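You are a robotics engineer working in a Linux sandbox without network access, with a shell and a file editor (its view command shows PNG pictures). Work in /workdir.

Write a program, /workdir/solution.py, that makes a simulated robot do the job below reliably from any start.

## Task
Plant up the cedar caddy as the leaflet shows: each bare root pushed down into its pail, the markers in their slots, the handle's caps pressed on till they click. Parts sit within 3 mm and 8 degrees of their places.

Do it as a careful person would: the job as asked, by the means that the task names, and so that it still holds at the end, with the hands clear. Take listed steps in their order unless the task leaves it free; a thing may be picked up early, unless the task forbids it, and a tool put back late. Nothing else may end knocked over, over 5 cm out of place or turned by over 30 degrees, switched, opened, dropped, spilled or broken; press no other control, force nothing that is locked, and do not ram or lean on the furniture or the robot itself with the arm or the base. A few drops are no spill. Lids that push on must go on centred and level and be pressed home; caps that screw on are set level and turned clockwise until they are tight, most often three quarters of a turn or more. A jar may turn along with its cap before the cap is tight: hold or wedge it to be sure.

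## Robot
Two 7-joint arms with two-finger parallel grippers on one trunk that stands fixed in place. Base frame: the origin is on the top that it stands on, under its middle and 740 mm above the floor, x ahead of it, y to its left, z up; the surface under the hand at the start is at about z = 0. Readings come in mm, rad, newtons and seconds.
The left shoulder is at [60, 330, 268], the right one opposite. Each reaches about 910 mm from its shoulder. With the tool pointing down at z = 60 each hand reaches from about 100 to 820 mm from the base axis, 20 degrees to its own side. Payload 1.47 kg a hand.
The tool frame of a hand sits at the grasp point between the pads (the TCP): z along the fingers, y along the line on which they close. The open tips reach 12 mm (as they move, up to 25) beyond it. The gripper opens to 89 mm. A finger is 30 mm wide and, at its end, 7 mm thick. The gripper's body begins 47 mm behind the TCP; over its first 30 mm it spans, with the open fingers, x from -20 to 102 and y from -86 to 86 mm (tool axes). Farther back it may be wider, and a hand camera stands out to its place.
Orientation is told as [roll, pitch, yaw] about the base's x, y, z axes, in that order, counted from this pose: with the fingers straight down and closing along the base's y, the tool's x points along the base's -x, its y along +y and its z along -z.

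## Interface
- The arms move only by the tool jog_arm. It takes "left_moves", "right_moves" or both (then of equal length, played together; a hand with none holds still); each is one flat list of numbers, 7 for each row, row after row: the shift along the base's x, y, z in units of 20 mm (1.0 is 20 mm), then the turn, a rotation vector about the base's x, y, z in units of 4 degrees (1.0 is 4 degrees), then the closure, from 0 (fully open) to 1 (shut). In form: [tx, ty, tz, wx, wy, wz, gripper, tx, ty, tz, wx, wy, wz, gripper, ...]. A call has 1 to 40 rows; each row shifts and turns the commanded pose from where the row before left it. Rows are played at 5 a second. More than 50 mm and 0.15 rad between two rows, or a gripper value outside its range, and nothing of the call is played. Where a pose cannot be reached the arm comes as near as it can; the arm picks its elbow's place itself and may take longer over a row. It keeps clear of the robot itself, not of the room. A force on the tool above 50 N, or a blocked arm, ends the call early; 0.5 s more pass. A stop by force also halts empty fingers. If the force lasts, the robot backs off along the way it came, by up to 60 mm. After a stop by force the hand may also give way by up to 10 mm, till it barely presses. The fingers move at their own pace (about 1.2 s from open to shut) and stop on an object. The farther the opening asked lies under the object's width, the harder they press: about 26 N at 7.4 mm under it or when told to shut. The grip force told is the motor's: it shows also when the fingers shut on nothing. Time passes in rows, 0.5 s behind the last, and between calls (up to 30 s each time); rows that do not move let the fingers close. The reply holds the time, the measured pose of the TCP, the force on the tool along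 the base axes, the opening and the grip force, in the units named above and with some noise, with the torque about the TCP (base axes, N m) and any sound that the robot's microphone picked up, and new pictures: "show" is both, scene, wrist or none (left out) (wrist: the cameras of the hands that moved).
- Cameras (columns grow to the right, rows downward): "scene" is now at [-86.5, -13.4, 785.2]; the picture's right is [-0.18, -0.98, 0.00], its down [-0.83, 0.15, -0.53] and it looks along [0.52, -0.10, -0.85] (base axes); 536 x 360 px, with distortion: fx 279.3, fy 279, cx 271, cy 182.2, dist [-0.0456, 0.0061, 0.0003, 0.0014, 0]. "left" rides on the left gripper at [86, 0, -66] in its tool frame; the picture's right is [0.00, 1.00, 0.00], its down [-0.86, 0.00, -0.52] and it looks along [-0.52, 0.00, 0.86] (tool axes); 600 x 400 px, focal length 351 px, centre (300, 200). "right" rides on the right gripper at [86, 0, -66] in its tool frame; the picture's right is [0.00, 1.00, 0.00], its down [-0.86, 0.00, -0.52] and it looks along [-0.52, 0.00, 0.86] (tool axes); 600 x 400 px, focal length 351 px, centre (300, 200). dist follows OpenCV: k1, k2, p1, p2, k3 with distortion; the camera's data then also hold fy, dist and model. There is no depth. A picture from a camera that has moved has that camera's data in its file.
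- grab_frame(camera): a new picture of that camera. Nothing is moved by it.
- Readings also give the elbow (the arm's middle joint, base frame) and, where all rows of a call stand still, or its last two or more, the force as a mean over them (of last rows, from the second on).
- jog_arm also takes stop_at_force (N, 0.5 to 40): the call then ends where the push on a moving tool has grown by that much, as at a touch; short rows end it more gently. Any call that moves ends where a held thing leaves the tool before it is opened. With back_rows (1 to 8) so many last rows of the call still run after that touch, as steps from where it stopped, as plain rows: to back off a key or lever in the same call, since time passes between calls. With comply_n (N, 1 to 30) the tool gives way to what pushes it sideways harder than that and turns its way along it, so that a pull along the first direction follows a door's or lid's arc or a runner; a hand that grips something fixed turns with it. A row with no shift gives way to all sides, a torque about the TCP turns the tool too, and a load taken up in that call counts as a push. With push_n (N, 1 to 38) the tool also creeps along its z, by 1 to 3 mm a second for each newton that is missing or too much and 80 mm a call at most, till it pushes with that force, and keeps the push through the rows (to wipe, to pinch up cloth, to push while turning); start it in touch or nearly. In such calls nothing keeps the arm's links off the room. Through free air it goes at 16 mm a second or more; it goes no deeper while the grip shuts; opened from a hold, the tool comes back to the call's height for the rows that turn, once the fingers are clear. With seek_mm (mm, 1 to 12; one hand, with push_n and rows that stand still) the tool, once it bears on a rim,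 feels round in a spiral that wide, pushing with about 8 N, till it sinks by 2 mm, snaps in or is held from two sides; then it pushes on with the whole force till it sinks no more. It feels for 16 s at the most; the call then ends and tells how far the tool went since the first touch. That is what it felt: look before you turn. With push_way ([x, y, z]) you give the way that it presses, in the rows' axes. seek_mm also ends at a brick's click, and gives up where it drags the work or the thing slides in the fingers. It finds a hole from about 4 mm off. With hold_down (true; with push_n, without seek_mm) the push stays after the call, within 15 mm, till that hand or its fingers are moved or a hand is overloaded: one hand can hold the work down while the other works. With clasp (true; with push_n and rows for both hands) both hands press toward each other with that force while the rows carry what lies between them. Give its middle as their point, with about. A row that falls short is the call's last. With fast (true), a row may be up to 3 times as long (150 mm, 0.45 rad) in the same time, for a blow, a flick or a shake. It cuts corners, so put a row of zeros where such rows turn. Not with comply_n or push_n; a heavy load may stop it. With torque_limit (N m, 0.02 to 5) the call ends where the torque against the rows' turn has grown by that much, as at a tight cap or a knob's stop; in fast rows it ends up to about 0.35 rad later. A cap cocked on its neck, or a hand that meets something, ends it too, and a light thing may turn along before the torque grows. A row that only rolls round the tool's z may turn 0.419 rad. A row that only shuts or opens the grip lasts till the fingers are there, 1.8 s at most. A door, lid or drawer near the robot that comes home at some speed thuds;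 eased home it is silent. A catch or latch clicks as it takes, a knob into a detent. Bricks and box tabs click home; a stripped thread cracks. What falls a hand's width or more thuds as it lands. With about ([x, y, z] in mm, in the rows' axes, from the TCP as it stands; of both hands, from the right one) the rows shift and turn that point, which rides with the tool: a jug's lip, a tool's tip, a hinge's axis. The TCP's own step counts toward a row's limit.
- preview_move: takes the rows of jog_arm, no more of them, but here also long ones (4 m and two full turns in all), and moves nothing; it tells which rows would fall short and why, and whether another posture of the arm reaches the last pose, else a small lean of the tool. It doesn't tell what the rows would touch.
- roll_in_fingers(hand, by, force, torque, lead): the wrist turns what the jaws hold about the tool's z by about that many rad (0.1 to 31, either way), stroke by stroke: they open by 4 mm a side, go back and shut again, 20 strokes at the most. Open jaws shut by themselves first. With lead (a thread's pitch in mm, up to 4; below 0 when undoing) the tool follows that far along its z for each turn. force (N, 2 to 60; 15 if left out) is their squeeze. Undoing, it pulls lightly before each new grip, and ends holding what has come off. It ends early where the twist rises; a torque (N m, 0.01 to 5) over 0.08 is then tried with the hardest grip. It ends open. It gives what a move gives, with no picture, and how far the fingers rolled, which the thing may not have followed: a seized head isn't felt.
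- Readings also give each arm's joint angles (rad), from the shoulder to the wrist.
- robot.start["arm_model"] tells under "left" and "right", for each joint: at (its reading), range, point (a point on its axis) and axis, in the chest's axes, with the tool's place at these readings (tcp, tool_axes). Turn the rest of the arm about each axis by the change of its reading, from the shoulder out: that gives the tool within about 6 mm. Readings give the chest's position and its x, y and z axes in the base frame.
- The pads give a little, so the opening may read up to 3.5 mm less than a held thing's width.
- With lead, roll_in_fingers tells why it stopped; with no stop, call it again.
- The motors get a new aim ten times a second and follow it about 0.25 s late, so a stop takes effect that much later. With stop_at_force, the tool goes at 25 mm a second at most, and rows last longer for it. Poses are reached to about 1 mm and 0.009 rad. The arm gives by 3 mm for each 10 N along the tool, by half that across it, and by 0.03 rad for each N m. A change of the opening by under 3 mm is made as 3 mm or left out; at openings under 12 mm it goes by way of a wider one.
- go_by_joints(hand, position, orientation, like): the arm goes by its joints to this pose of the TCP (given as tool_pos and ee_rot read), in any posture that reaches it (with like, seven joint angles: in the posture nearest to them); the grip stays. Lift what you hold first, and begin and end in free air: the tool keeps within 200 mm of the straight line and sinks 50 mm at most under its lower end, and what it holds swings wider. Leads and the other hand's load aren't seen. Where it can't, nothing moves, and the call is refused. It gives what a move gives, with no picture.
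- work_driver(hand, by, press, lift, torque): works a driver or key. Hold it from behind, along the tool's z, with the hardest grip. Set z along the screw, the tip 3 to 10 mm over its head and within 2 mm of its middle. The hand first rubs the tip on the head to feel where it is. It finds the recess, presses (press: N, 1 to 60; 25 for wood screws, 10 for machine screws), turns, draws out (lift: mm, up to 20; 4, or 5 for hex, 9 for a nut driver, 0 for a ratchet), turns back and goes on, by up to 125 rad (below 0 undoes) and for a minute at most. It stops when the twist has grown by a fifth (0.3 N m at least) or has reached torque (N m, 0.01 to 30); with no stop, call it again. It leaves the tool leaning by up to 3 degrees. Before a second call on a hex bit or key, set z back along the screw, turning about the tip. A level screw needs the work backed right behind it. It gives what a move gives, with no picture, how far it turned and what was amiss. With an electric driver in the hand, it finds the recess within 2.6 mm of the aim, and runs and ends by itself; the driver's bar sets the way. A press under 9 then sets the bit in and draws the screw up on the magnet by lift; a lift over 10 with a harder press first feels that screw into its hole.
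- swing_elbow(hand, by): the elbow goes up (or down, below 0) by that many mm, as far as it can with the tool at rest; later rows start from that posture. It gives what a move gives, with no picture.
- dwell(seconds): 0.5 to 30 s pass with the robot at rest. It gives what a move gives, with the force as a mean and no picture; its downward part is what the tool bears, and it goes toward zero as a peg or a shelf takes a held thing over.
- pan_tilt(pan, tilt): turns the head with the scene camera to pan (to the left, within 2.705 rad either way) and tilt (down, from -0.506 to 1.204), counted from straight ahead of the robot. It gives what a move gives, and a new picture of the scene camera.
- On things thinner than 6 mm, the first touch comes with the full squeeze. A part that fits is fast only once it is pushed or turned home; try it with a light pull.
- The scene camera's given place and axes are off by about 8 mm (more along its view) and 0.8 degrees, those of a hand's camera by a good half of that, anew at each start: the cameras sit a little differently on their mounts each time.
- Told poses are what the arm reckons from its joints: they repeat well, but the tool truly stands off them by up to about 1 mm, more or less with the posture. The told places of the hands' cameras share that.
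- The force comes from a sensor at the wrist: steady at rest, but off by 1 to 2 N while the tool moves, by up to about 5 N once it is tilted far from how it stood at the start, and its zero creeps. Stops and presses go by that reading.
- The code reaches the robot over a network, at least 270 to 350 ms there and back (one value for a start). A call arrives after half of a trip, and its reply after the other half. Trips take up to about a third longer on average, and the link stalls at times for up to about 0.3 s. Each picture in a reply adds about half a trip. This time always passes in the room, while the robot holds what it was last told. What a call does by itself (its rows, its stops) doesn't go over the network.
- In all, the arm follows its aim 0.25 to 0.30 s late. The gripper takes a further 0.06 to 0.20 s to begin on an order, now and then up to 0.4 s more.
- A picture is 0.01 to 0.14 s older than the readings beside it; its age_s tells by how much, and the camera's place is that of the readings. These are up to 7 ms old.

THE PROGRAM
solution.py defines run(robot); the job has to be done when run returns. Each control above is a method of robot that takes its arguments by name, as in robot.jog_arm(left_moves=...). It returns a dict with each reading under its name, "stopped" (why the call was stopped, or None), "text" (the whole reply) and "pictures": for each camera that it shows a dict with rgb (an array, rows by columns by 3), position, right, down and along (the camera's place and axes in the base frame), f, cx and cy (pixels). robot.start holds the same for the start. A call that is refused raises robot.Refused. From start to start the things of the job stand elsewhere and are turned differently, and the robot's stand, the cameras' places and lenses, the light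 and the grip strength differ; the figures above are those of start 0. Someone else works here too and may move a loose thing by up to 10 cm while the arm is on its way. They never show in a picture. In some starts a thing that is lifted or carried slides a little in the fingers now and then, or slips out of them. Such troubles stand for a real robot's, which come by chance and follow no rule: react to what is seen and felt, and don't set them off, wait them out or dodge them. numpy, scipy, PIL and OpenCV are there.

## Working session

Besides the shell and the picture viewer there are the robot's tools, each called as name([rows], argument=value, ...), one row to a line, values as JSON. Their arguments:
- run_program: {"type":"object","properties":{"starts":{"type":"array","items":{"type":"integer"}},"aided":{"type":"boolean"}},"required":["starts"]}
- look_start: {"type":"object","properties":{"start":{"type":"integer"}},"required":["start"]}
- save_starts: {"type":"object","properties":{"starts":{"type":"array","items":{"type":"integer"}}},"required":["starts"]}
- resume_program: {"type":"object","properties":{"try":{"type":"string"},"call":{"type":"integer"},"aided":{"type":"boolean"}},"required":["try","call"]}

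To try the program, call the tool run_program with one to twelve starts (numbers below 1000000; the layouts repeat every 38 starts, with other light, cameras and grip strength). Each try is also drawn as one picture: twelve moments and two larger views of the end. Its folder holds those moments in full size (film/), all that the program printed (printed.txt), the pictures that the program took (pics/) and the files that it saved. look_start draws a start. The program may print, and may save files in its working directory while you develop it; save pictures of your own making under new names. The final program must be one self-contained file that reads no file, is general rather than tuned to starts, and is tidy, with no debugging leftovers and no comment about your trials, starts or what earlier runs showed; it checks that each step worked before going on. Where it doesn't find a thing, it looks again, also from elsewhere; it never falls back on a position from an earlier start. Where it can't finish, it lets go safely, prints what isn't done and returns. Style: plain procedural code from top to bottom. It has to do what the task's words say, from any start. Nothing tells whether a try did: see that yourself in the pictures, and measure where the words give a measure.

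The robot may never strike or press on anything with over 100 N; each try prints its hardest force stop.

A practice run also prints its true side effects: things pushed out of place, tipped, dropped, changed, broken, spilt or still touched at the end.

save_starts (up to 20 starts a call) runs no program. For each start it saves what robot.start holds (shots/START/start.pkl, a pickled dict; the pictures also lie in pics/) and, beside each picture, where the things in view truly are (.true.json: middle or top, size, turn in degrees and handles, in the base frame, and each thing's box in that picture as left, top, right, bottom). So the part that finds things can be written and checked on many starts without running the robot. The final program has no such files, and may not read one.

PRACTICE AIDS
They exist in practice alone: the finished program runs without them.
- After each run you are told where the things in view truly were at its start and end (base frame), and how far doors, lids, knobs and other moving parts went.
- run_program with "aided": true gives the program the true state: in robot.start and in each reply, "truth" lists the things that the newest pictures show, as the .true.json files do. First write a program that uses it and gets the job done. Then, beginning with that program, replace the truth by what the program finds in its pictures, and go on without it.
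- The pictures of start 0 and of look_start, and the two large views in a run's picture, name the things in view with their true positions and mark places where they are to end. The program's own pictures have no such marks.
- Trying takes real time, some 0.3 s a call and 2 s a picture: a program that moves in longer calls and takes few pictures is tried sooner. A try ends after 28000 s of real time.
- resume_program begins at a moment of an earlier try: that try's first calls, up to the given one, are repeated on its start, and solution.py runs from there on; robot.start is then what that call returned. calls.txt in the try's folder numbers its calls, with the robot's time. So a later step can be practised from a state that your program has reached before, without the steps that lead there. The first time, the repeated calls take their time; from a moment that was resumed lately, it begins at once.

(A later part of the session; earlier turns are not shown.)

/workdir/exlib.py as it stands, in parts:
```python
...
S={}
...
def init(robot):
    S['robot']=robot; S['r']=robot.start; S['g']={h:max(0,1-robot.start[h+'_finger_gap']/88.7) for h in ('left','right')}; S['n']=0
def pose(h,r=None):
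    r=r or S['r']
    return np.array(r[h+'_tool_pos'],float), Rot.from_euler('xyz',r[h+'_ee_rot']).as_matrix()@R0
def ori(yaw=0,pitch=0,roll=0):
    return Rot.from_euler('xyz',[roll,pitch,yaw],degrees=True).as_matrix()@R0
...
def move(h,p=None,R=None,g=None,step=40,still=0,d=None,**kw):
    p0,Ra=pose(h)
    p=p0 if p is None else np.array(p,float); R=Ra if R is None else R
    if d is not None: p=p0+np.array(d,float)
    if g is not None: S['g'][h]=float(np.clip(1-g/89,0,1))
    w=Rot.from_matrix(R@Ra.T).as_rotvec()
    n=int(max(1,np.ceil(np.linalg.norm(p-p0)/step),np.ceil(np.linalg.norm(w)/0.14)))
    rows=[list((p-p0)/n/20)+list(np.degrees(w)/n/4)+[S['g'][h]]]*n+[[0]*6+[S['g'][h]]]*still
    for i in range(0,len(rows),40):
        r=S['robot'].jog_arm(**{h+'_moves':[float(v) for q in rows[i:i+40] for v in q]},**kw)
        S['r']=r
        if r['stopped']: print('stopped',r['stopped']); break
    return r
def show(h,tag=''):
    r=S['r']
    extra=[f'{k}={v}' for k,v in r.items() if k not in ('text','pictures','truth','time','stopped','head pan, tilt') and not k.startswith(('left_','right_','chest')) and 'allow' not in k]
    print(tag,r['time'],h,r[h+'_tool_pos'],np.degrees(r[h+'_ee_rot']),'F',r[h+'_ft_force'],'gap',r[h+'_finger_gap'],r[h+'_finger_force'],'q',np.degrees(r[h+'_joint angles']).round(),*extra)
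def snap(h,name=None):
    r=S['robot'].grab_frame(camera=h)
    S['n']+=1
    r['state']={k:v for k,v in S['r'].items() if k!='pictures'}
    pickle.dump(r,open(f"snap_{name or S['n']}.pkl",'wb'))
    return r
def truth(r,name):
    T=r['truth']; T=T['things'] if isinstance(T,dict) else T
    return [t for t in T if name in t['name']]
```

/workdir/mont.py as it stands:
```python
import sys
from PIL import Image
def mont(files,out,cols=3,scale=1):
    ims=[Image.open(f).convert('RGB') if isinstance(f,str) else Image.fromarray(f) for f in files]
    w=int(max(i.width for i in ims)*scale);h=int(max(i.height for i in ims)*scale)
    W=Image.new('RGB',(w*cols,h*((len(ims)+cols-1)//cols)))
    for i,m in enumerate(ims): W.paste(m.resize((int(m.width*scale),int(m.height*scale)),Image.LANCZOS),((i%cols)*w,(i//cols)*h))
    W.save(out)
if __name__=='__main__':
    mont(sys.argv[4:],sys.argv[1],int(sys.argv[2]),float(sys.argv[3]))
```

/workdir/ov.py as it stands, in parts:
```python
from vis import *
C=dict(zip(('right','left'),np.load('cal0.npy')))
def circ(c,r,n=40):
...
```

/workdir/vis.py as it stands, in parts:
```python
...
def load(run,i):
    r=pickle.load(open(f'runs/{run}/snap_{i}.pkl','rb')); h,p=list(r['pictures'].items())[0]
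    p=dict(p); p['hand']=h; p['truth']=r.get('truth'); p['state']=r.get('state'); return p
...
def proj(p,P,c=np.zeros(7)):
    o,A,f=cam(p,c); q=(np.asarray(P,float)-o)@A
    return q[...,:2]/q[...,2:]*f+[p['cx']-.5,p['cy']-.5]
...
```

View /workdir/pics/m0.png

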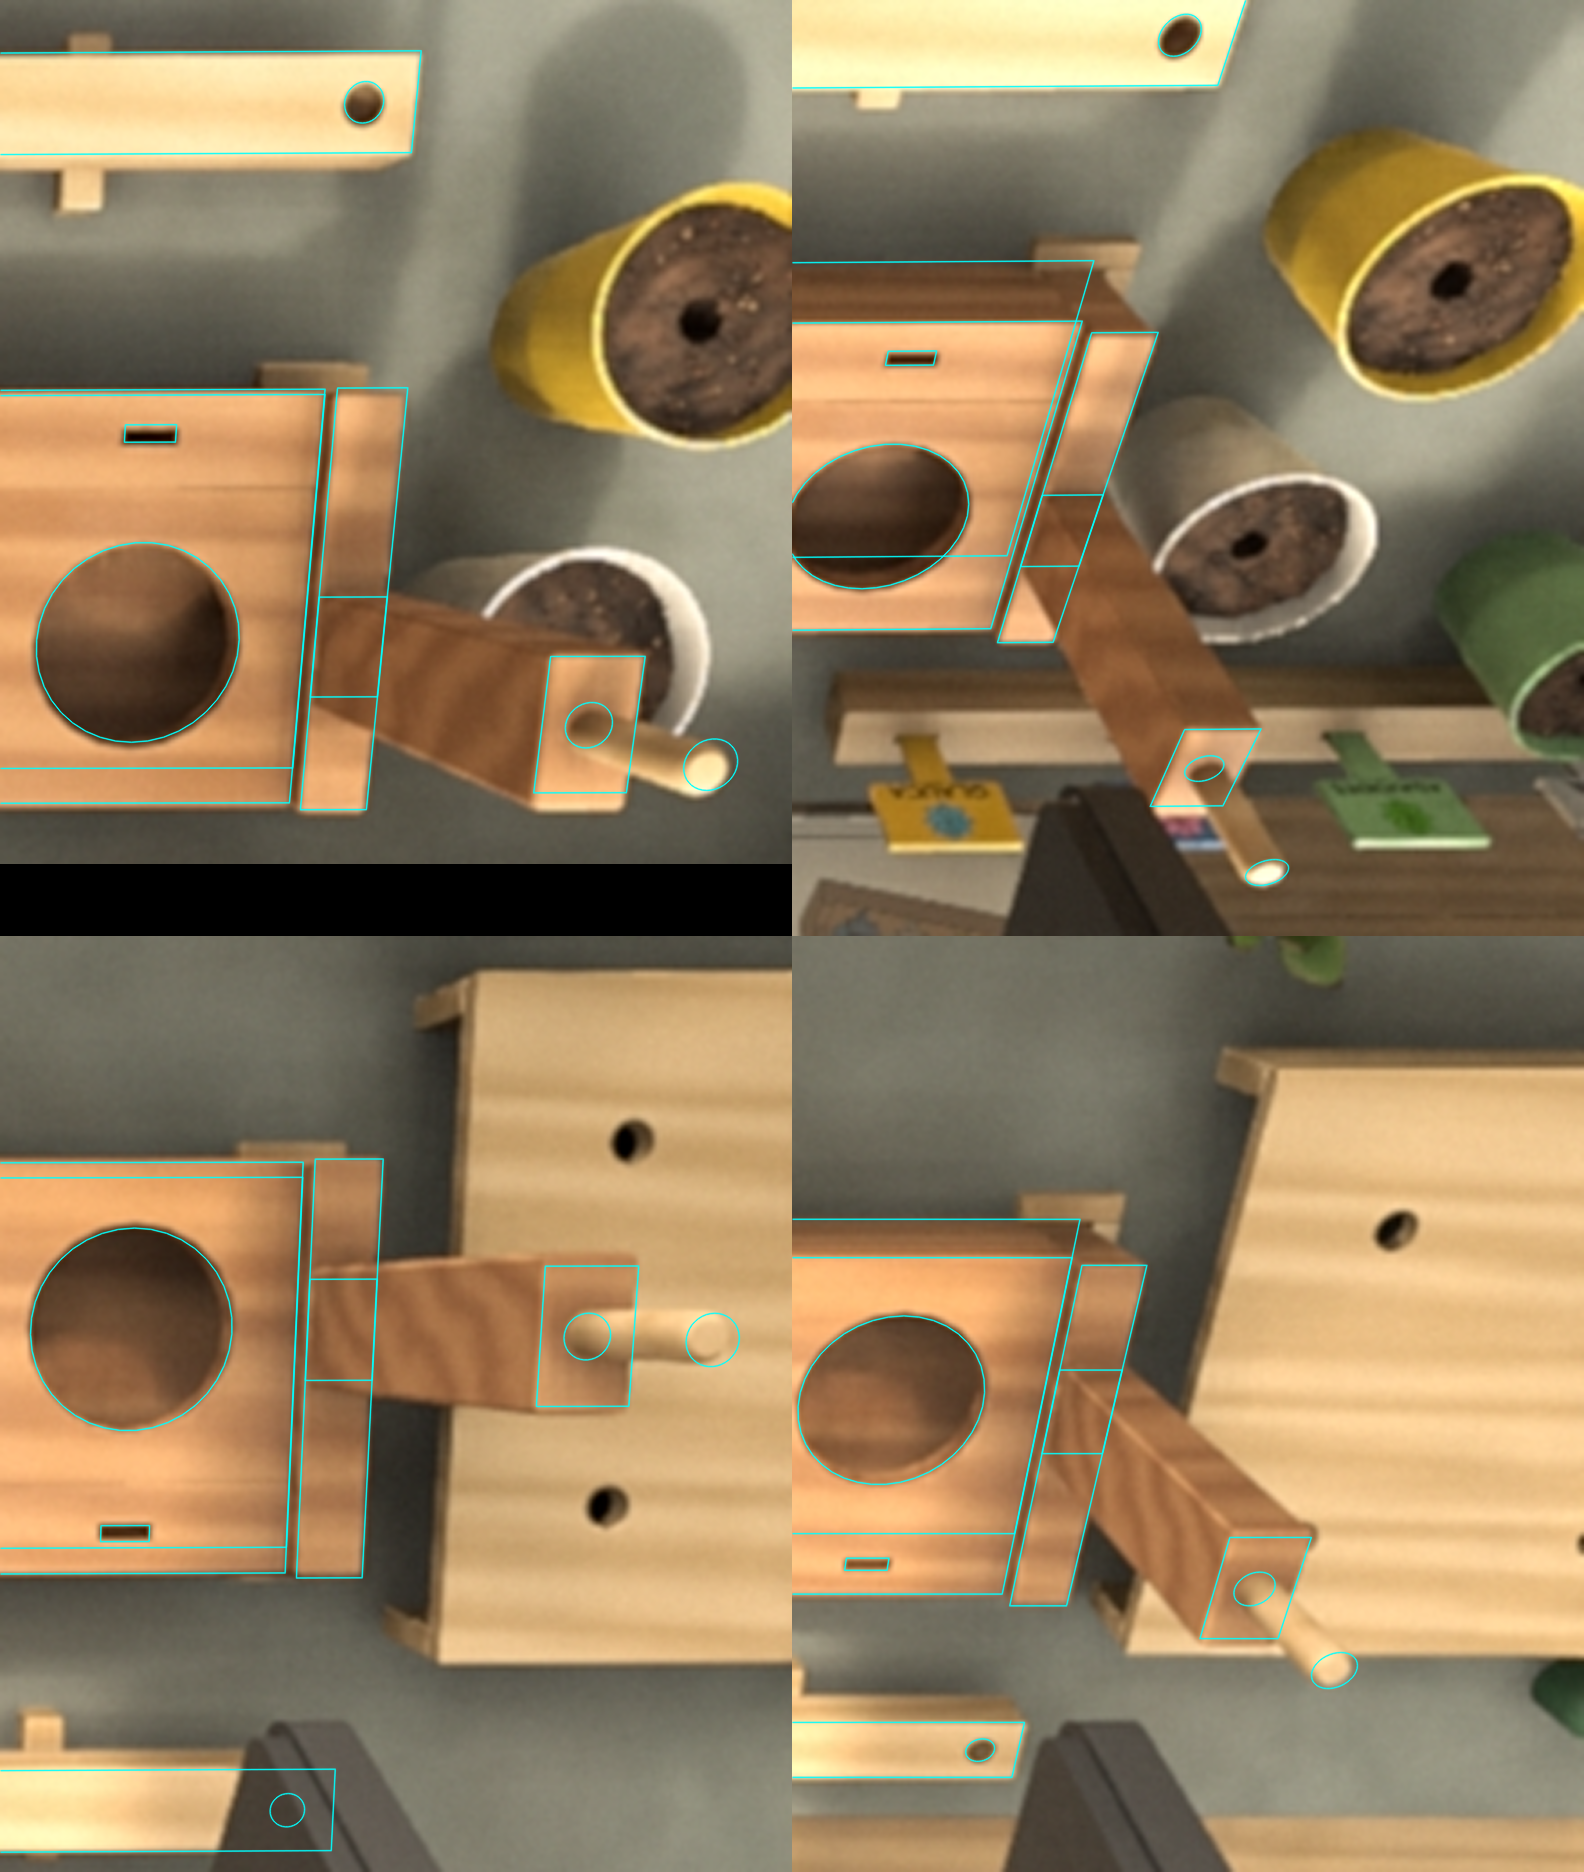

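```bash
cd /workdir
python3 - <<'E'
s=open('exlib.py').read()
s=s.replace("S['n']=0\n","S['n']=0; S['c']={h:pose(h) for h in ('left','right')}\n")
s=s.replace("    p0,Ra=pose(h)\n","    p0,Ra=S['c'][h]\n")
s=s.replace("        if r['stopped']: print('stopped',r['stopped']); break\n    return r","        if r['stopped']: print('stopped',r['stopped']); break\n    S['c'][h]=pose(h) if r['stopped'] or 'push_n' in kw or 'comply_n' in kw else (p,R)\n    return r")
s+='''
def look(h,t,yaw,pitch,dist,name=None):
    R=ori(yaw,pitch); al=R@np.array([-.5172,0,.8559]); p=np.array(t)-al*dist-R@np.array([86,0,-66.])
    move(h,p,R,still=2); show(h,'look'); return snap(h,name)
def tell(r,name):
    for t in truth(r,name): print('   TRUE',t['name'],t['centre'],'yaw',t['yaw'],'tilt',t['tilt'])
'''
open('exlib.py','w').write(s)
E
cp exlib.py solution.py; cat >> solution.py <<'E'
def run(robot):
    init(robot)
    L,Rr='left','right'
    move(Rr,[380,-330,330],ori(-90))
    move(L,[380,60,260],ori(0))
    look(Rr,[380,60,370],-270+360,-45,330) if False else None
    move(Rr,[380,-330,330],ori(-180)); move(Rr,[380,-300,330],ori(-270))
    look(Rr,[360,60,370],-270,-59,400,'g1')
    move(L,R=ori(90),g=20,still=6); snap(Rr,'g2')
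    move(L,R=ori(180),g=89,still=6); move(L,R=ori(270)); snap(Rr,'g3')
    move(Rr,[380,-400,330],ori(-200))
    for name,xy,yaw,hole,yaw2 in (('yellow',[300,130],270,34,90),('white',[378,110],270,-34,270),('blue',[325,302],270,-102,270),('green',[427,229],180,102,90)):
        move(L,[*xy,230],ori(yaw),g=72); 
        move(L,[*xy,100]); snap(L,name+'0')
        move(L,[*xy,64],step=15,still=1); show(L,'down')
        move(L,g=48,still=6); show(L,'grip'); 
        move(L,[*xy,100],step=15); r=snap(L,name+'1'); tell(r,name+' pail')
        move(L,[*xy,240]); 
        t=[375,-90+hole]
        move(L,[*t,240],ori(180)); move(L,R=ori(yaw2)); move(L,[*t,105]); show(L,'above')
        move(L,[*t,55],stop_at_force=5); show(L,'touch'); r=snap(L,name+'2'); tell(r,name+' pail')
        move(L,g=66,still=4); move(L,d=[0,0,40]); r=snap(L,name+'3'); tell(r,name+' pail'); move(L,[*t,240]); move(L,R=ori(180))
E
```

```text
(no output)
```

run_program(starts=[0], aided=true)

```text
start 0: the program ran to its end; ended at 165 s after 84 calls; force stops 0; side effects: none; picture: runs/006_start0/film.png
truly, at the start (base frame, mm): small green pail middle [427.0, 229.0, 33.0], turned -164.0 degrees; green marker middle [475.0, 185.0, 40.0], turned -90.0 degrees; small yellow pail middle [300.0, 130.0, 33.0], turned -90.0 degrees; yellow marker middle [475.0, 45.0, 40.0], turned -90.0 degrees; small white pail middle [378.0, 110.0, 33.0], turned -176.0 degrees; white marker middle [475.0, 255.0, 40.0], turned -90.0 degrees; small blue pail middle [325.0, 302.0, 33.0], turned -90.0 degrees; blue marker middle [475.0, 115.0, 40.0], turned -90.0 degrees; handle bar middle [250.0, -90.0, 25.0], turned -90.0 degrees; bare-root pale rosette middle [500.0, -263.0, 31.0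], turned 176.0 degrees; bare-root blue rosette middle [371.0, -476.0, 31.0], turned -4.0 degrees; bare-root red rosette middle [512.0, -377.0, 17.0], turned -73.0 degrees; bare-root pink rosette middle [463.0, -475.0, 31.0], turned -54.0 degrees; wooden cap middle [259.0, -438.0, 19.0], turned 99.0 degrees; wooden cap middle [207.0, -120.0, 19.0], turned -87.0 degrees; cedar caddy middle [365.0, -90.0, 84.0], turned -90.0 degrees
truly, at the end (base frame, mm): small green pail middle [374.0, 12.0, 41.0], turned 107.0 degrees; green marker middle [475.0, 185.0, 40.0], turned -90.0 degrees; small yellow pail middle [374.0, -56.0, 41.0], turned 90.0 degrees; yellow marker middle [475.0, 45.0, 40.0], turned -90.0 degrees; small white pail middle [377.0, -128.0, 55.0], turned -173.0 degrees; white marker middle [475.0, 255.0, 40.0], turned -90.0 degrees; small blue pail middle [375.0, -191.0, 41.0], turned -90.0 degrees; blue marker middle [475.0, 115.0, 40.0], turned -90.0 degrees; handle bar middle [250.0, -90.0, 25.0], turned -90.0 degrees; bare-root pale rosette middle [500.0, -263.0, 31.0], turned 176.0 degrees; bare-root blue rosette middle [371.0, -476.0, 31.0], turned -4.0 degrees; bare-root red rosette middle [512.0, -377.0, 17.0], turned -73.0 degrees; bare-root pink rosette middle [463.0, -475.0, 31.0], turned -54.0 degrees; wooden cap middle [259.0, -438.0, 19.0], turned 99.0 degrees; wooden cap middle [207.0, -120.0, 19.0], turned -87.0 degrees; cedar caddy middle [365.0, -90.0, 84.0], turned -90.0 degrees
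, -125.1, 106.0] [  0.11  -0.4  -90.07] F [-0.2, -1.2, -0.1] gap 54.2 19.2 q [ 52.  24.   4. 107.  -2.  49. 147.] stopped in row 1 (left hand)=the force on the tool changed by as much as was asked; the commanded pose now lies on the row's line, as far along as the tool got
   TRUE small white pail [374.0, -118.0, 66.0] yaw -174.0 tilt 7
   TRUE small white pail [377.0, -128.0, 55.0] yaw -172.0 tilt 37
down 102.4 left [324.5, 303.0, 63.8] [ -0.23   0.29 -90.07] F [-0.1, 0.1, -0.1] gap 72.5 0.1 q [ 12. -21.  -7. 169.  -5.  32. 100.]
grip 105.3 left [324.6, 303.0, 64.0] [ -0.17   0.29 -89.61] F [0.1, 0.2, 0.3] gap 54.2 16.9 q [ 12. -21.  -7. 169.  -5.  32. 100.]
   TRUE small blue pail [325.0, 302.0, 69.0] yaw -90.0 tilt 0
above 117.7 left [374.8, -191.7, 106.0] [ -0.29   0.17 -90.07] F [0.0, 0.1, -0.5] gap 54.2 16.9 q [ 56.  34.   3.  90.  -2.  56. 150.]
stopped stopped in row 2 (left hand): the force on the tool changed by as much as was asked; the commanded pose now lies on the row's line, as far along as the tool got
touch 120.2 left [375.1, -191.4, 76.4] [ -0.11   0.   -90.13] F [0.7, 0.1, 0.4] gap 54.2 17.6 q [ 57.  36.   3.  92.  -2.  52. 150.] stopped in row 2 (left hand)=the force on the tool changed by as much as was asked; the commanded pose now lies on the row's line, as far along as the tool got
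   TRUE small blue pail [375.0, -191.0, 46.0] yaw -90.0 tilt 3
   TRUE small blue pail [375.0, -191.0, 41.0] yaw -90.0 tilt 0
down 138.3 left [425.6, 228.6, 63.6] [   0.      0.4  -179.68] F [0.1, -0.1, -0.1] gap 72.5 0.1 q [ 19.   1.  -4. 148.  -0.  31.  16.]
grip 141.1 left [425.6, 228.6, 63.9] [   0.      0.4  -179.68] F [0.0, 0.0, 0.3] gap 54.2 17.7 q [ 19.   1.  -4. 148.  -0.  31.  16.]
   TRUE small green pail [427.0, 229.0, 69.0] yaw -164.0 tilt 0
above 153.4 left [373.4, 12.6, 104.6] [ 0.    0.4  90.41] F [-0.2, 0.0, -0.9] gap 54.2 17.5 q [ 32.   6.  13. 132.  -2.  42. -43.]
stopped stopped in row 2 (left hand): the force on the tool changed by as much as was asked; the commanded pose now lies on the row's line, as far along as the tool got
touch 155.7 left [373.5, 12.4, 77.2] [-0.11  0.29 90.53] F [-1.0, -0.3, 0.6] gap 54.2 17.2 q [ 32.  10.  13. 133.  -3.  37. -42.] stopped in row 2 (left hand)=the force on the tool changed by as much as was asked; the commanded pose now lies on the row's line, as far along as the tool got
   TRUE small green pail [374.0, 12.0, 46.0] yaw 107.0 tilt 0
   TRUE small green pail [374.0, 12.0, 41.0] yaw 107.0 tilt 0
```

```bash
cd /workdir; cut -c1-170 runs/006_start0/printed.txt | head -30; python3 -c "
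from vis import *
mont([load('006_start0',i)['rgb'] for i in ('g1','g2','g3','yellow0','yellow1','yellow3','white0','white1','white2')],'pics/m0.png',3,1.0)
"
```

```text
look 14.0 right [359.5, -240.2, 408.3] [ -0.11 -59.3   90.01] F [-0.4, -0.3, -0.3] gap 88.7 0.0 q [ 11. -34. -25. 132.  44.  91.  77.]
down 36.2 left [299.2, 129.6, 63.8] [  0.11  -0.11 -90.13] F [0.2, 0.1, -0.1] gap 71.9 0.0 q [ 27. -12.  14. 161.   5.  31. 126.]
grip 39.0 left [299.4, 129.5, 64.1] [  0.11  -0.11 -90.13] F [0.1, 0.2, 0.1] gap 54.2 17.7 q [ 27. -12.  14. 161.   5.  31. 126.]
   TRUE small yellow pail [300.0, 130.0, 69.0] yaw -90.0 tilt 0
above 50.9 left [373.8, -57.1, 104.2] [ 0.11  0.11 89.9 ] F [0.2, 0.1, -0.8] gap 54.2 17.6 q [ 40.  15.  11. 120.  -4.  45. -36.]
stopped stopped in row 2 (left hand): the force on the tool changed by as much as was asked; the commanded pose now lies on the row's line, as far along as the tool got
touch 53.5 left [373.8, -56.4, 71.3] [ 0.11  0.   89.9 ] F [0.1, 0.5, -0.3] gap 54.2 17.8 q [ 40.  19.  11. 122.  -5.  40. -36.] stopped in row 2 (left hand)=the force on
   TRUE small yellow pail [374.0, -56.0, 41.0] yaw 90.0 tilt 1
   TRUE small yellow pail [374.0, -56.0, 41.0] yaw 90.0 tilt 0
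down 70.0 left [379.9, 106.4, 75.2] [  1.15  -1.89 -90.53] F [-4.8, 0.7, 19.1] gap 72.5 0.0 q [ 30.  -0.   5. 147.   2.  32. 123.]
grip 72.9 left [380.2, 106.1, 75.1] [  1.09  -2.06 -90.76] F [-5.7, 0.5, 19.2] gap 54.2 19.7 q [ 30.  -0.   5. 147.   2.  32. 122.]
   TRUE small white pail [376.0, 115.0, 60.0] yaw -175.0 tilt 4
above 84.8 left [375.7, -124.9, 106.7] [  0.    -0.23 -90.01] F [0.0, -0.6, 0.5] gap 54.2 19.9 q [ 52.  24.   4. 107.  -2.  50. 147.]
stopped stopped in row 1 (left hand): the force on the tool changed by as much as was asked; the commanded pose now lies on the row's line, as far along as the tool got
touch 86.3 left [375.0, -125.1, 106.0] [  0.11  -0.4  -90.07] F [-0.2, -1.2, -0.1] gap 54.2 19.2 q [ 52.  24.   4. 107.  -2.  49. 147.] stopped in row 1 (left hand)=the f
   TRUE small white pail [374.0, -118.0, 66.0] yaw -174.0 tilt 7
   TRUE small white pail [377.0, -128.0, 55.0] yaw -172.0 tilt 37
down 102.4 left [324.5, 303.0, 63.8] [ -0.23   0.29 -90.07] F [-0.1, 0.1, -0.1] gap 72.5 0.1 q [ 12. -21.  -7. 169.  -5.  32. 100.]
grip 105.3 left [324.6, 303.0, 64.0] [ -0.17   0.29 -89.61] F [0.1, 0.2, 0.3] gap 54.2 16.9 q [ 12. -21.  -7. 169.  -5.  32. 100.]
   TRUE small blue pail [325.0, 302.0, 69.0] yaw -90.0 tilt 0
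above 117.7 left [374.8, -191.7, 106.0] [ -0.29   0.17 -90.07] F [0.0, 0.1, -0.5] gap 54.2 16.9 q [ 56.  34.   3.  90.  -2.  56. 150.]
stopped stopped in row 2 (left hand): the force on the tool changed by as much as was asked; the commanded pose now lies on the row's line, as far along as the tool got
touch 120.2 left [375.1, -191.4, 76.4] [ -0.11   0.   -90.13] F [0.7, 0.1, 0.4] gap 54.2 17.6 q [ 57.  36.   3.  92.  -2.  52. 150.] stopped in row 2 (left hand)=the forc
   TRUE small blue pail [375.0, -191.0, 46.0] yaw -90.0 tilt 3
   TRUE small blue pail [375.0, -191.0, 41.0] yaw -90.0 tilt 0
down 138.3 left [425.6, 228.6, 63.6] [   0.      0.4  -179.68] F [0.1, -0.1, -0.1] gap 72.5 0.1 q [ 19.   1.  -4. 148.  -0.  31.  16.]
grip 141.1 left [425.6, 228.6, 63.9] [   0.      0.4  -179.68] F [0.0, 0.0, 0.3] gap 54.2 17.7 q [ 19.   1.  -4. 148.  -0.  31.  16.]
   TRUE small green pail [427.0, 229.0, 69.0] yaw -164.0 tilt 0
above 153.4 left [373.4, 12.6, 104.6] [ 0.    0.4  90.41] F [-0.2, 0.0, -0.9] gap 54.2 17.5 q [ 32.   6.  13. 132.  -2.  42. -43.]
stopped stopped in row 2 (left hand): the force on the tool changed by as much as was asked; the commanded pose now lies on the row's line, as far along as the tool got
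```

View /workdir/pics/m0.png

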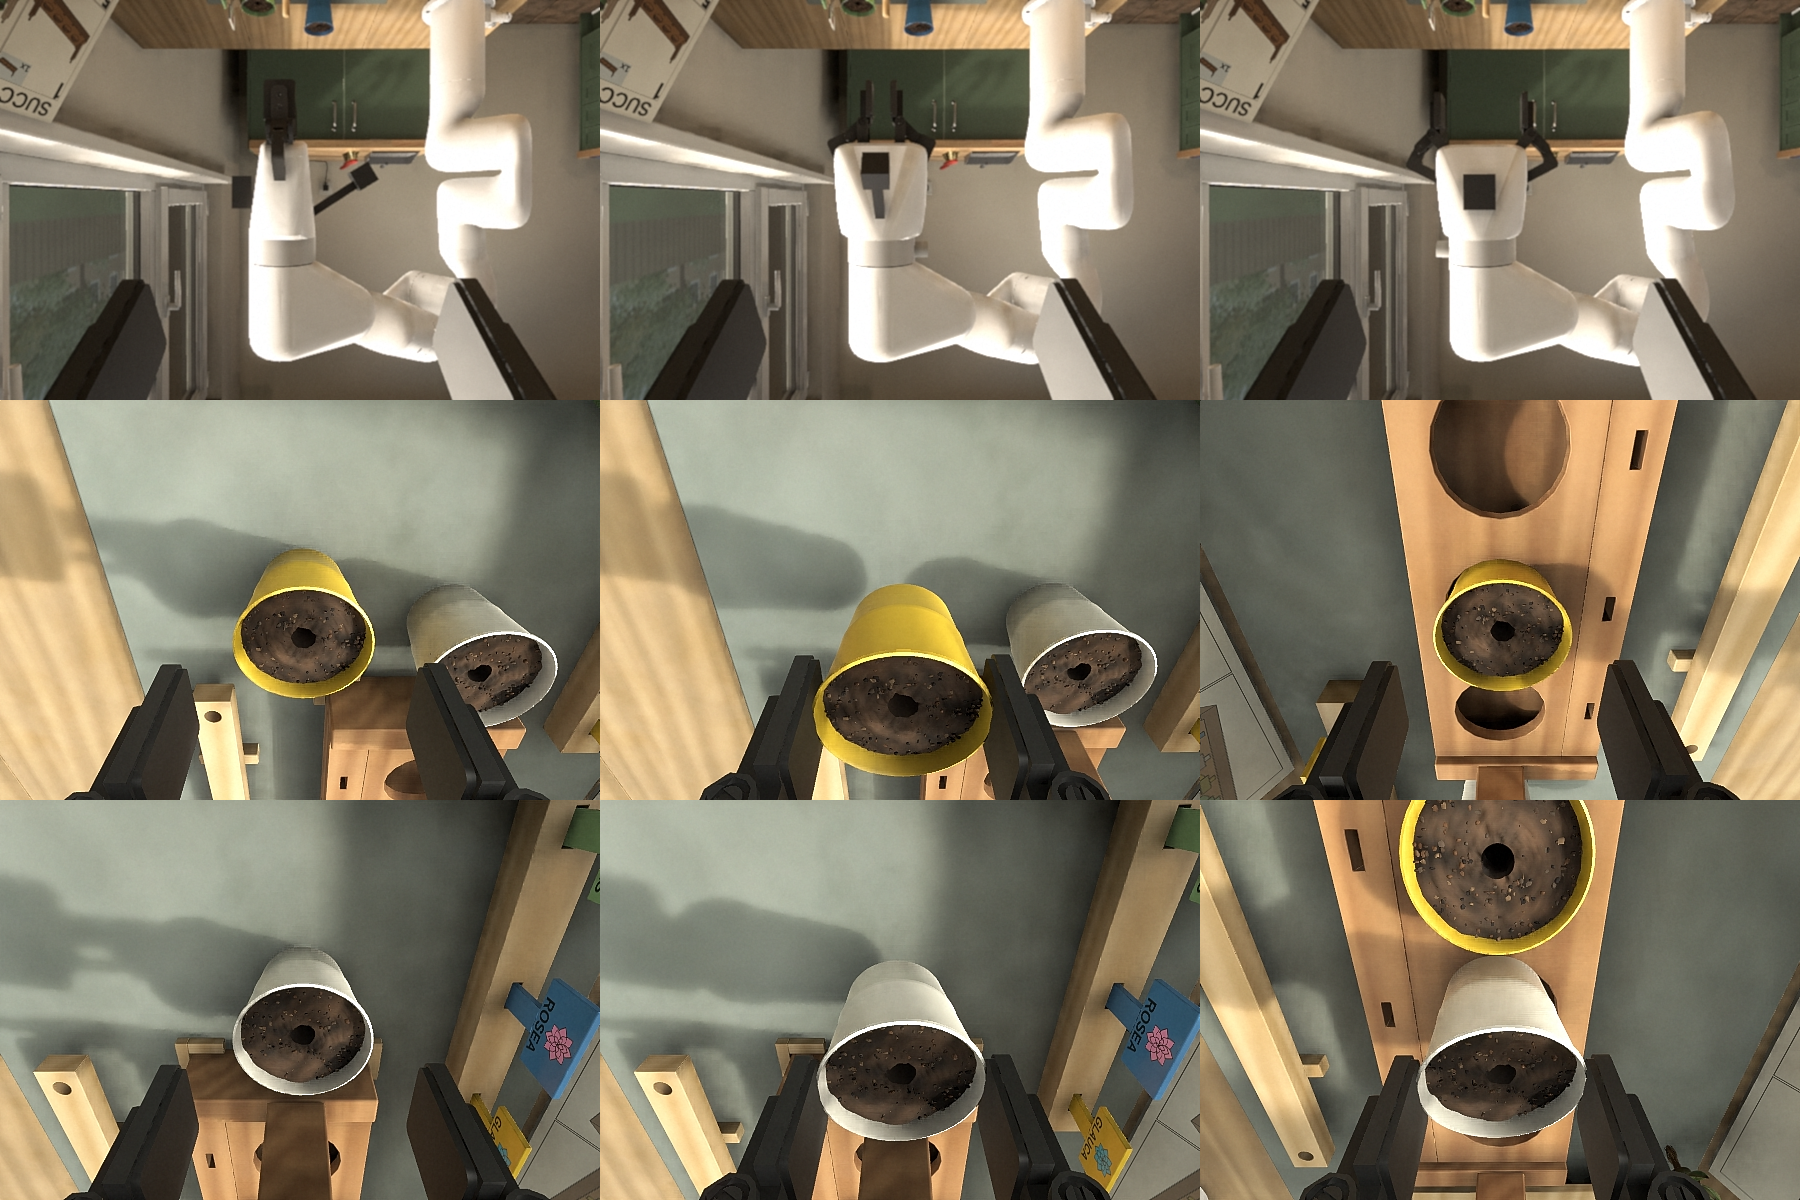

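```bash
cd /workdir; cat > g.py <<'E'
from vis import *
C=np.load('cal0.npy')
ims=[]
for n in ('g1','g2','g3'):
    p=load('006_start0',n); t=np.array(p['state']['left_tool_pos']); s=3
    X,Z=np.meshgrid(np.arange(-110*s,110*s)/s,250-np.arange(290*s)/s)
    uv=proj(p,t+np.stack([X,X*0,Z],-1),C[0]).astype('f4')
    im=cv2.remap(p['rgb'],uv[...,0],uv[...,1],cv2.INTER_CUBIC); im=(255*(im/255.)**.6).astype('u1')
    for x in range(-100,101,20): cv2.line(im,((x+110)*s,0),((x+110)*s,900),(0,255,255),1); cv2.putText(im,str(x),((x+110)*s,12),0,.4,(255,0,0))
    for z in range(-20,250,20): cv2.line(im,(0,(250-z)*s),(900,(250-z)*s),(0,255,255),1); cv2.putText(im,str(z),(0,(250-z)*s),0,.4,(255,0,0))
    ims.append(im)
mont(ims,'pics/m0.png',3)
E
python3 g.py
```

```text
(no output)
```

View /workdir/pics/m0.png

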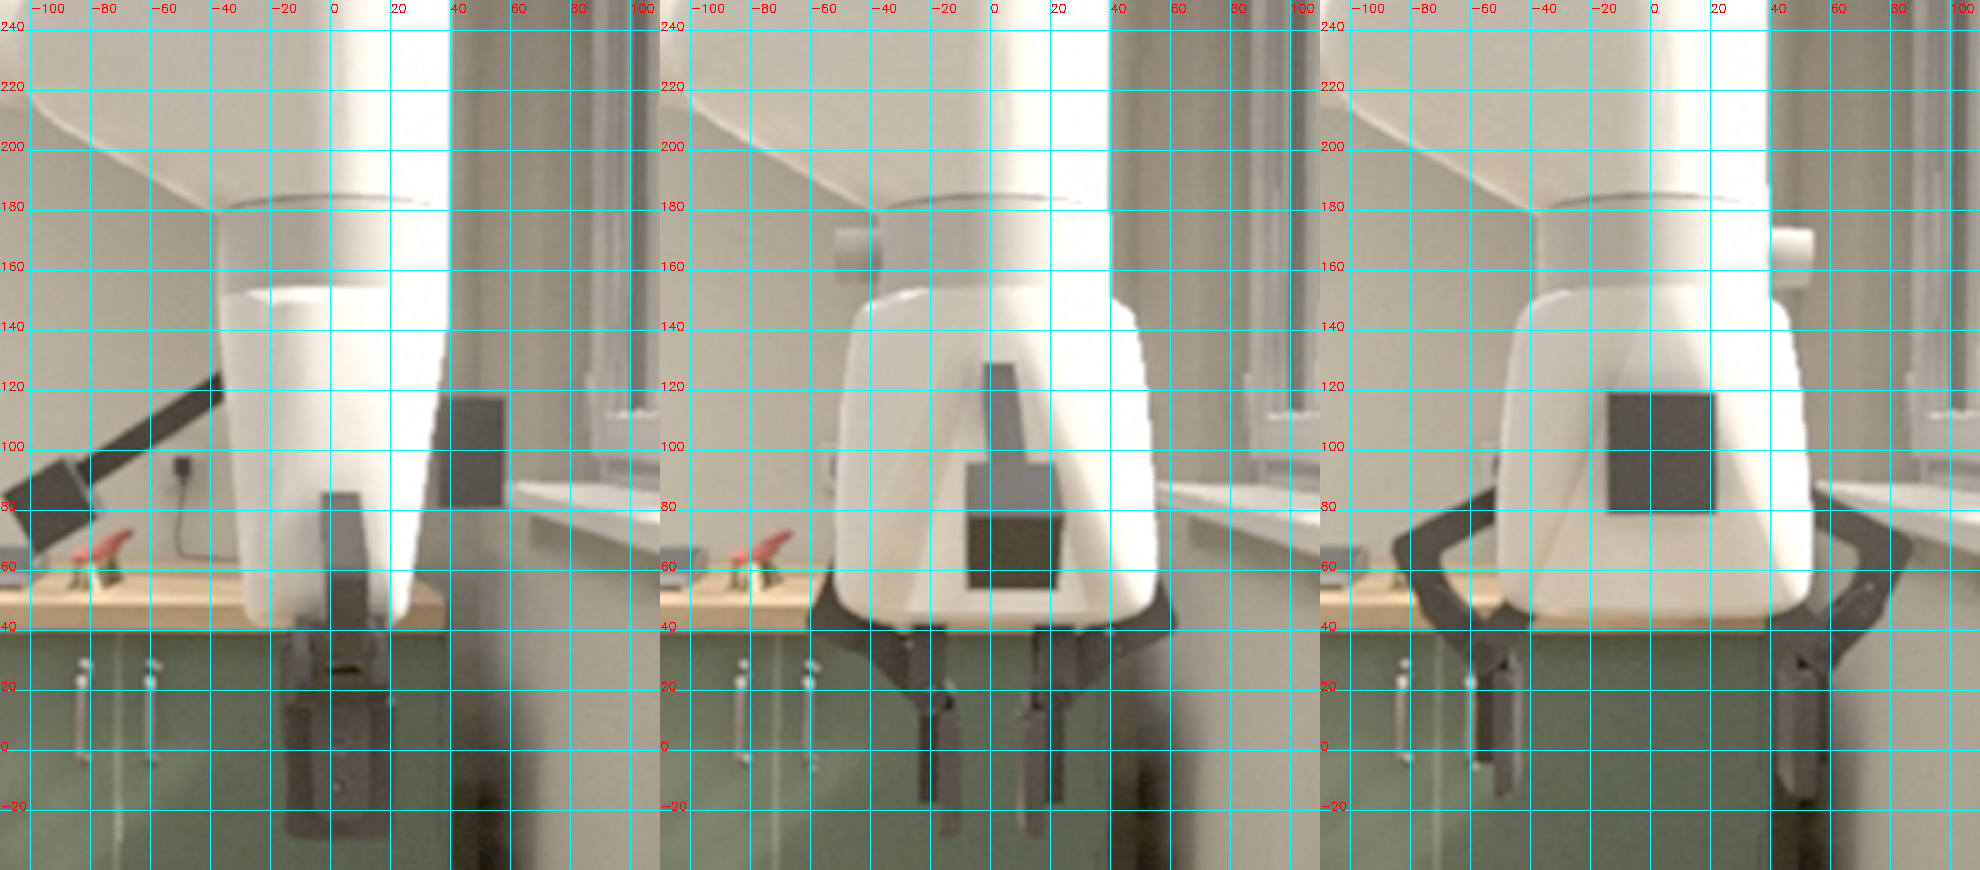

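```bash
cd /workdir
cp exlib.py solution.py; cat >> solution.py <<'E'
def run(robot):
    init(robot)
    L,h='left','right'
    move(L,[330,380,300],ori(180))
    move(h,[420,-450,260],ori(-180))
    for k,(t,yaw) in enumerate((([371,-476,31],-270),([463,-475,31],-270),([512,-377,22],-270),([500,-263,31],-180))):
        look(h,t,yaw,22,150,f'top{k}')
        move(h,d=[0,0,60])
    move(h,[420,-500,260],ori(-270)); move(h,[350,-500,260],ori(-330))
    look(h,[371,-476,31],-330,-30,190,'side0')
    move(h,d=[0,0,60]);look(h,[463,-475,31],-300,-30,190,'side1')
    move(h,d=[0,0,60]);look(h,[512,-377,25],-300,-20,190,'side2')
    move(h,d=[0,0,100])
    xy=[371,-476]
    move(h,[*xy,150],ori(-270),g=60); move(h,[*xy,58],step=15,still=2); show(h,'down'); tell(snap(h,'b0'),'blue ros')
    for g in (48,44,41,38,35,32,29):
        r=move(h,g=g,still=3); show(h,f'g{g}'); tell(snap(h,f'g{g}'),'blue ros')
        if r['right_finger_force']>3: break
    move(h,[*xy,130],step=15); show(h,'up'); tell(snap(h,'b1'),'blue ros')
    move(h,[*xy,240]); t=[374,-56]
    move(h,[*t,240]); move(h,[*t,125],still=2); r=snap(h,'b2'); tell(r,'blue ros'); tell(r,'yellow pail');show(h)
    for z in (112,108,104,100,97,94,91,88,85):
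        r=move(h,[*t,z],still=2); show(h,z); tell(snap(h,f'z{z}'),'blue ros')
        if r['right_ft_force'][2]>12: break
    move(h,g=52,still=4); move(h,d=[0,0,40]); tell(snap(h,'b3'),'blue ros')
E
```

```text
(no output)
```

resume_program(try="runs/006_start0", call=84, aided=true)

```text
start 0: the program ran to its end; ended at 260 s after 67 calls; force stops 0; side effects: none; picture: runs/007_start0/film.png
truly, at the start (base frame, mm): small green pail middle [427.0, 229.0, 33.0], turned -164.0 degrees; green marker middle [475.0, 185.0, 40.0], turned -90.0 degrees; small yellow pail middle [300.0, 130.0, 33.0], turned -90.0 degrees; yellow marker middle [475.0, 45.0, 40.0], turned -90.0 degrees; small white pail middle [378.0, 110.0, 33.0], turned -176.0 degrees; white marker middle [475.0, 255.0, 40.0], turned -90.0 degrees; small blue pail middle [325.0, 302.0, 33.0], turned -90.0 degrees; blue marker middle [475.0, 115.0, 40.0], turned -90.0 degrees; handle bar middle [250.0, -90.0, 25.0], turned -90.0 degrees; bare-root pale rosette middle [500.0, -263.0, 31.0], turned 176.0 degrees; bare-root blue rosette middle [371.0, -476.0, 31.0], turned -4.0 degrees; bare-root red rosette middle [512.0, -377.0, 17.0], turned -73.0 degrees; bare-root pink rosette middle [463.0, -475.0, 31.0], turned -54.0 degrees; wooden cap middle [259.0, -438.0, 19.0], turned 99.0 degrees; wooden cap middle [207.0, -120.0, 19.0], turned -87.0 degrees; cedar caddy middle [365.0, -90.0, 84.0], turned -90.0 degrees
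truly, at the end (base frame, mm): small green pail middle [374.0, 12.0, 41.0], turned 107.0 degrees; green marker middle [475.0, 185.0, 40.0], turned -90.0 degrees; small yellow pail middle [376.0, -56.0, 41.0], turned 90.0 degrees; yellow marker middle [475.0, 45.0, 40.0], turned -90.0 degrees; small white pail middle [377.0, -128.0, 55.0], turned -173.0 degrees; white marker middle [475.0, 255.0, 40.0], turned -90.0 degrees; small blue pail middle [375.0, -191.0, 41.0], turned -89.0 degrees; blue marker middle [475.0, 115.0, 40.0], turned -90.0 degrees; handle bar middle [250.0, -90.0, 25.0], turned -90.0 degrees; bare-root pale rosette middle [500.0, -263.0, 31.0], turned 176.0 degrees; bare-root blue rosette middle [374.0, -55.0, 62.0], turned -4.0 degrees; bare-root red rosette middle [512.0, -377.0, 17.0], turned -73.0 degrees; bare-root pink rosette middle [463.0, -475.0, 31.0], turned -54.0 degrees; wooden cap middle [259.0, -438.0, 19.0], turned 99.0 degrees; wooden cap middle [207.0, -120.0, 19.0], turned -87.0 degrees; cedar caddy middle [365.0, -90.0, 84.0], turned -90.0 degrees
 [370.0, -477.6, 59.8] [ 0.11 -0.11 89.9 ] F [-0.7, 0.4, 3.2] gap 34.4 4.9 q [ 19.  -6. -46. 154.  -9.  30.  71.]
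   TRUE bare-root blue rosette [371.0, -476.0, 31.0] yaw -4.0 tilt 2
up 227.7 right [369.6, -477.4, 131.5] [ 0.   -0.11 89.95] F [0.0, -0.3, 0.1] gap 34.4 4.5 q [ 16. -21. -42. 150. -19.  48.  79.]
   TRUE bare-root blue rosette [370.0, -476.0, 103.0] yaw -4.0 tilt 2
   TRUE bare-root blue rosette [374.0, -55.0, 98.0] yaw -4.0 tilt 2
   TRUE small yellow pail [374.0, -56.0, 41.0] yaw 90.0 tilt 0
 236.7 right [372.9, -57.4, 126.8] [ 0.   -0.11 89.95] F [-0.4, -0.3, -0.1] gap 40.9 25.5 q [ 33.  -2.   8. 137.   1.  45. 131.]
112 238.7 right [373.1, -57.4, 113.2] [ 0.   -0.11 89.95] F [-0.1, -0.3, 0.0] gap 40.9 26.1 q [ 33.  -0.   8. 138.   0.  42. 131.]
   TRUE bare-root blue rosette [374.0, -55.0, 85.0] yaw -4.0 tilt 2
108 240.7 right [373.4, -57.0, 109.1] [ 0.   -0.11 89.95] F [0.0, -0.2, 0.0] gap 40.9 25.2 q [ 33.   0.   8. 138.   0.  41. 131.]
   TRUE bare-root blue rosette [374.0, -55.0, 81.0] yaw -4.0 tilt 2
104 242.7 right [373.4, -56.9, 104.7] [ 0.   -0.11 89.95] F [-0.2, -0.3, 0.0] gap 40.9 25.7 q [ 33.   1.   8. 138.  -0.  41. 131.]
   TRUE bare-root blue rosette [374.0, -55.0, 77.0] yaw -4.0 tilt 2
100 244.7 right [373.2, -57.1, 101.4] [ 0.   -0.11 89.95] F [-0.2, -0.2, 0.2] gap 40.9 25.6 q [ 33.   1.   8. 139.  -0.  40. 131.]
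   TRUE bare-root blue rosette [374.0, -55.0, 73.0] yaw -4.0 tilt 2
97 246.7 right [373.5, -57.1, 98.2] [ 0.   -0.11 89.95] F [-0.1, 0.0, 0.1] gap 40.9 25.9 q [ 33.   2.   8. 139.  -0.  39. 131.]
   TRUE bare-root blue rosette [374.0, -55.0, 70.0] yaw -4.0 tilt 2
94 248.7 right [373.5, -56.9, 95.0] [ 0.   -0.11 89.95] F [-0.1, -0.3, 0.2] gap 40.9 26.4 q [ 33.   2.   8. 139.  -0.  39. 131.]
   TRUE bare-root blue rosette [374.0, -55.0, 67.0] yaw -4.0 tilt 2
91 250.7 right [373.3, -56.9, 91.8] [ 0.   -0.11 89.95] F [-0.5, -0.4, 0.1] gap 40.9 25.9 q [ 33.   3.   8. 139.  -1.  38. 131.]
   TRUE bare-root blue rosette [374.0, -55.0, 64.0] yaw -4.0 tilt 2
88 252.7 right [373.3, -56.7, 90.0] [ 0.11 -0.11 89.95] F [-1.3, -0.6, 2.7] gap 40.9 26.1 q [ 33.   3.   8. 139.  -0.  38. 131.] heard=snap
   TRUE bare-root blue rosette [374.0, -55.0, 62.0] yaw -4.0 tilt 2
85 254.6 right [373.6, -56.4, 89.9] [ 0.11 -0.17 90.07] F [-2.4, -2.1, 7.0] gap 40.9 25.6 q [ 33.   3.   8. 139.  -0.  38. 131.]
   TRUE bare-root blue rosette [374.0, -54.0, 62.0] yaw -4.0 tilt 2
   TRUE bare-root blue rosette [374.0, -55.0, 62.0] yaw -4.0 tilt 0
```

```bash
cd /workdir; cut -c1-130 runs/007_start0/printed.txt | head -26; python3 -c "
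from vis import *
ims=[load('007_start0',i)['rgb'][100:300,200:400] for i in ('top0','top1','top2','top3','side0','side1','side2')]+[load('007_start0',i)['rgb'][150:350,200:400] for i in ('b0','b1','b2','z88','b3')]
mont(ims,'pics/m0.png',4,2.3)
"
```

```text
look 174.0 right [370.7, -445.3, 86.0] [-0.11 22.12 89.9 ] F [-0.1, -0.5, 0.0] gap 88.7 0.0 q [ -3. -12.  -8. 158. -41.  37. 113.]
look 177.7 right [462.7, -444.2, 86.0] [-0.11 22.12 89.9 ] F [-0.2, -0.3, 0.2] gap 88.7 0.1 q [ -1.   4.  -7. 140. -36.  38. 111.]
look 181.4 right [511.4, -346.1, 77.0] [-0.11 22.12 89.9 ] F [-0.2, -0.6, 0.0] gap 88.7 0.1 q [  6.  13.  -0. 129. -32.  45. 120.]
look 186.9 right [468.4, -263.7, 86.5] [ -0.29  22.12 179.68] F [-0.1, 0.0, 0.2] gap 88.7 0.2 q [ 10.  -3.  -5. 157. -27.   5.  32
look 196.6 right [318.8, -506.4, 109.4] [ -0.11 -29.68  30.14] F [-0.1, -0.2, 0.0] gap 88.7 0.0 q [ -9. -29. -44. 165.  18.  32.  
look 200.4 right [432.7, -527.0, 109.4] [ -0.23 -30.02  60.1 ] F [-0.1, -0.2, 0.1] gap 88.7 0.1 q [ 11.  10. -53. 132.  46.  59.  
look 204.3 right [488.1, -416.5, 112.5] [  0.11 -20.11  60.16] F [-0.3, -0.3, 0.1] gap 88.7 0.1 q [ 23.   3. -42. 136.  34.  42.  
down 210.8 right [369.6, -477.5, 59.6] [ 0.    0.   90.01] F [0.0, -0.2, 0.6] gap 60.1 0.0 q [ 19.  -6. -45. 155.  -9.  30.  71.]
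   TRUE bare-root blue rosette [371.0, -476.0, 31.0] yaw -4.0 tilt 0
g48 213.3 right [369.6, -477.5, 59.7] [ 0.    0.   90.01] F [-0.1, 0.0, 0.5] gap 48.0 0.1 q [ 19.  -6. -45. 155.  -9.  30.  71.]
   TRUE bare-root blue rosette [371.0, -476.0, 31.0] yaw -4.0 tilt 0
g44 215.6 right [369.6, -477.5, 59.7] [ 0.    0.   90.01] F [0.0, -0.1, 0.4] gap 44.0 0.0 q [ 19.  -6. -45. 155.  -9.  30.  71.]
   TRUE bare-root blue rosette [371.0, -476.0, 31.0] yaw -4.0 tilt 0
g41 217.8 right [369.6, -477.5, 59.6] [ 0.    0.   90.01] F [-0.2, -0.1, 0.4] gap 40.9 0.1 q [ 19.  -6. -45. 155.  -9.  30.  71.]
   TRUE bare-root blue rosette [370.0, -476.0, 31.0] yaw -4.0 tilt 2
g38 219.9 right [369.7, -477.5, 60.0] [ 0.    0.   90.01] F [-0.3, 0.0, 1.6] gap 37.5 2.0 q [ 19.  -7. -45. 155.  -9.  30.  71.]
   TRUE bare-root blue rosette [370.0, -476.0, 31.0] yaw -4.0 tilt 2
g35 222.2 right [369.8, -477.6, 59.8] [ 0.   -0.11 90.01] F [-0.7, 0.2, 3.0] gap 36.0 2.7 q [ 19.  -6. -45. 155.  -9.  30.  71.]
   TRUE bare-root blue rosette [370.0, -476.0, 31.0] yaw -4.0 tilt 2
g32 225.3 right [370.0, -477.6, 59.8] [ 0.11 -0.11 89.9 ] F [-0.7, 0.4, 3.2] gap 34.4 4.9 q [ 19.  -6. -46. 154.  -9.  30.  71.]
   TRUE bare-root blue rosette [371.0, -476.0, 31.0] yaw -4.0 tilt 2
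up 227.7 right [369.6, -477.4, 131.5] [ 0.   -0.11 89.95] F [0.0, -0.3, 0.1] gap 34.4 4.5 q [ 16. -21. -42. 150. -19.  48.  79.]
   TRUE bare-root blue rosette [370.0, -476.0, 103.0] yaw -4.0 tilt 2
   TRUE bare-root blue rosette [374.0, -55.0, 98.0] yaw -4.0 tilt 2
   TRUE small yellow pail [374.0, -56.0, 41.0] yaw 90.0 tilt 0
 236.7 right [372.9, -57.4, 126.8] [ 0.   -0.11 89.95] F [-0.4, -0.3, -0.1] gap 40.9 25.5 q [ 33.  -2.   8. 137.   1.  45. 131.]
```

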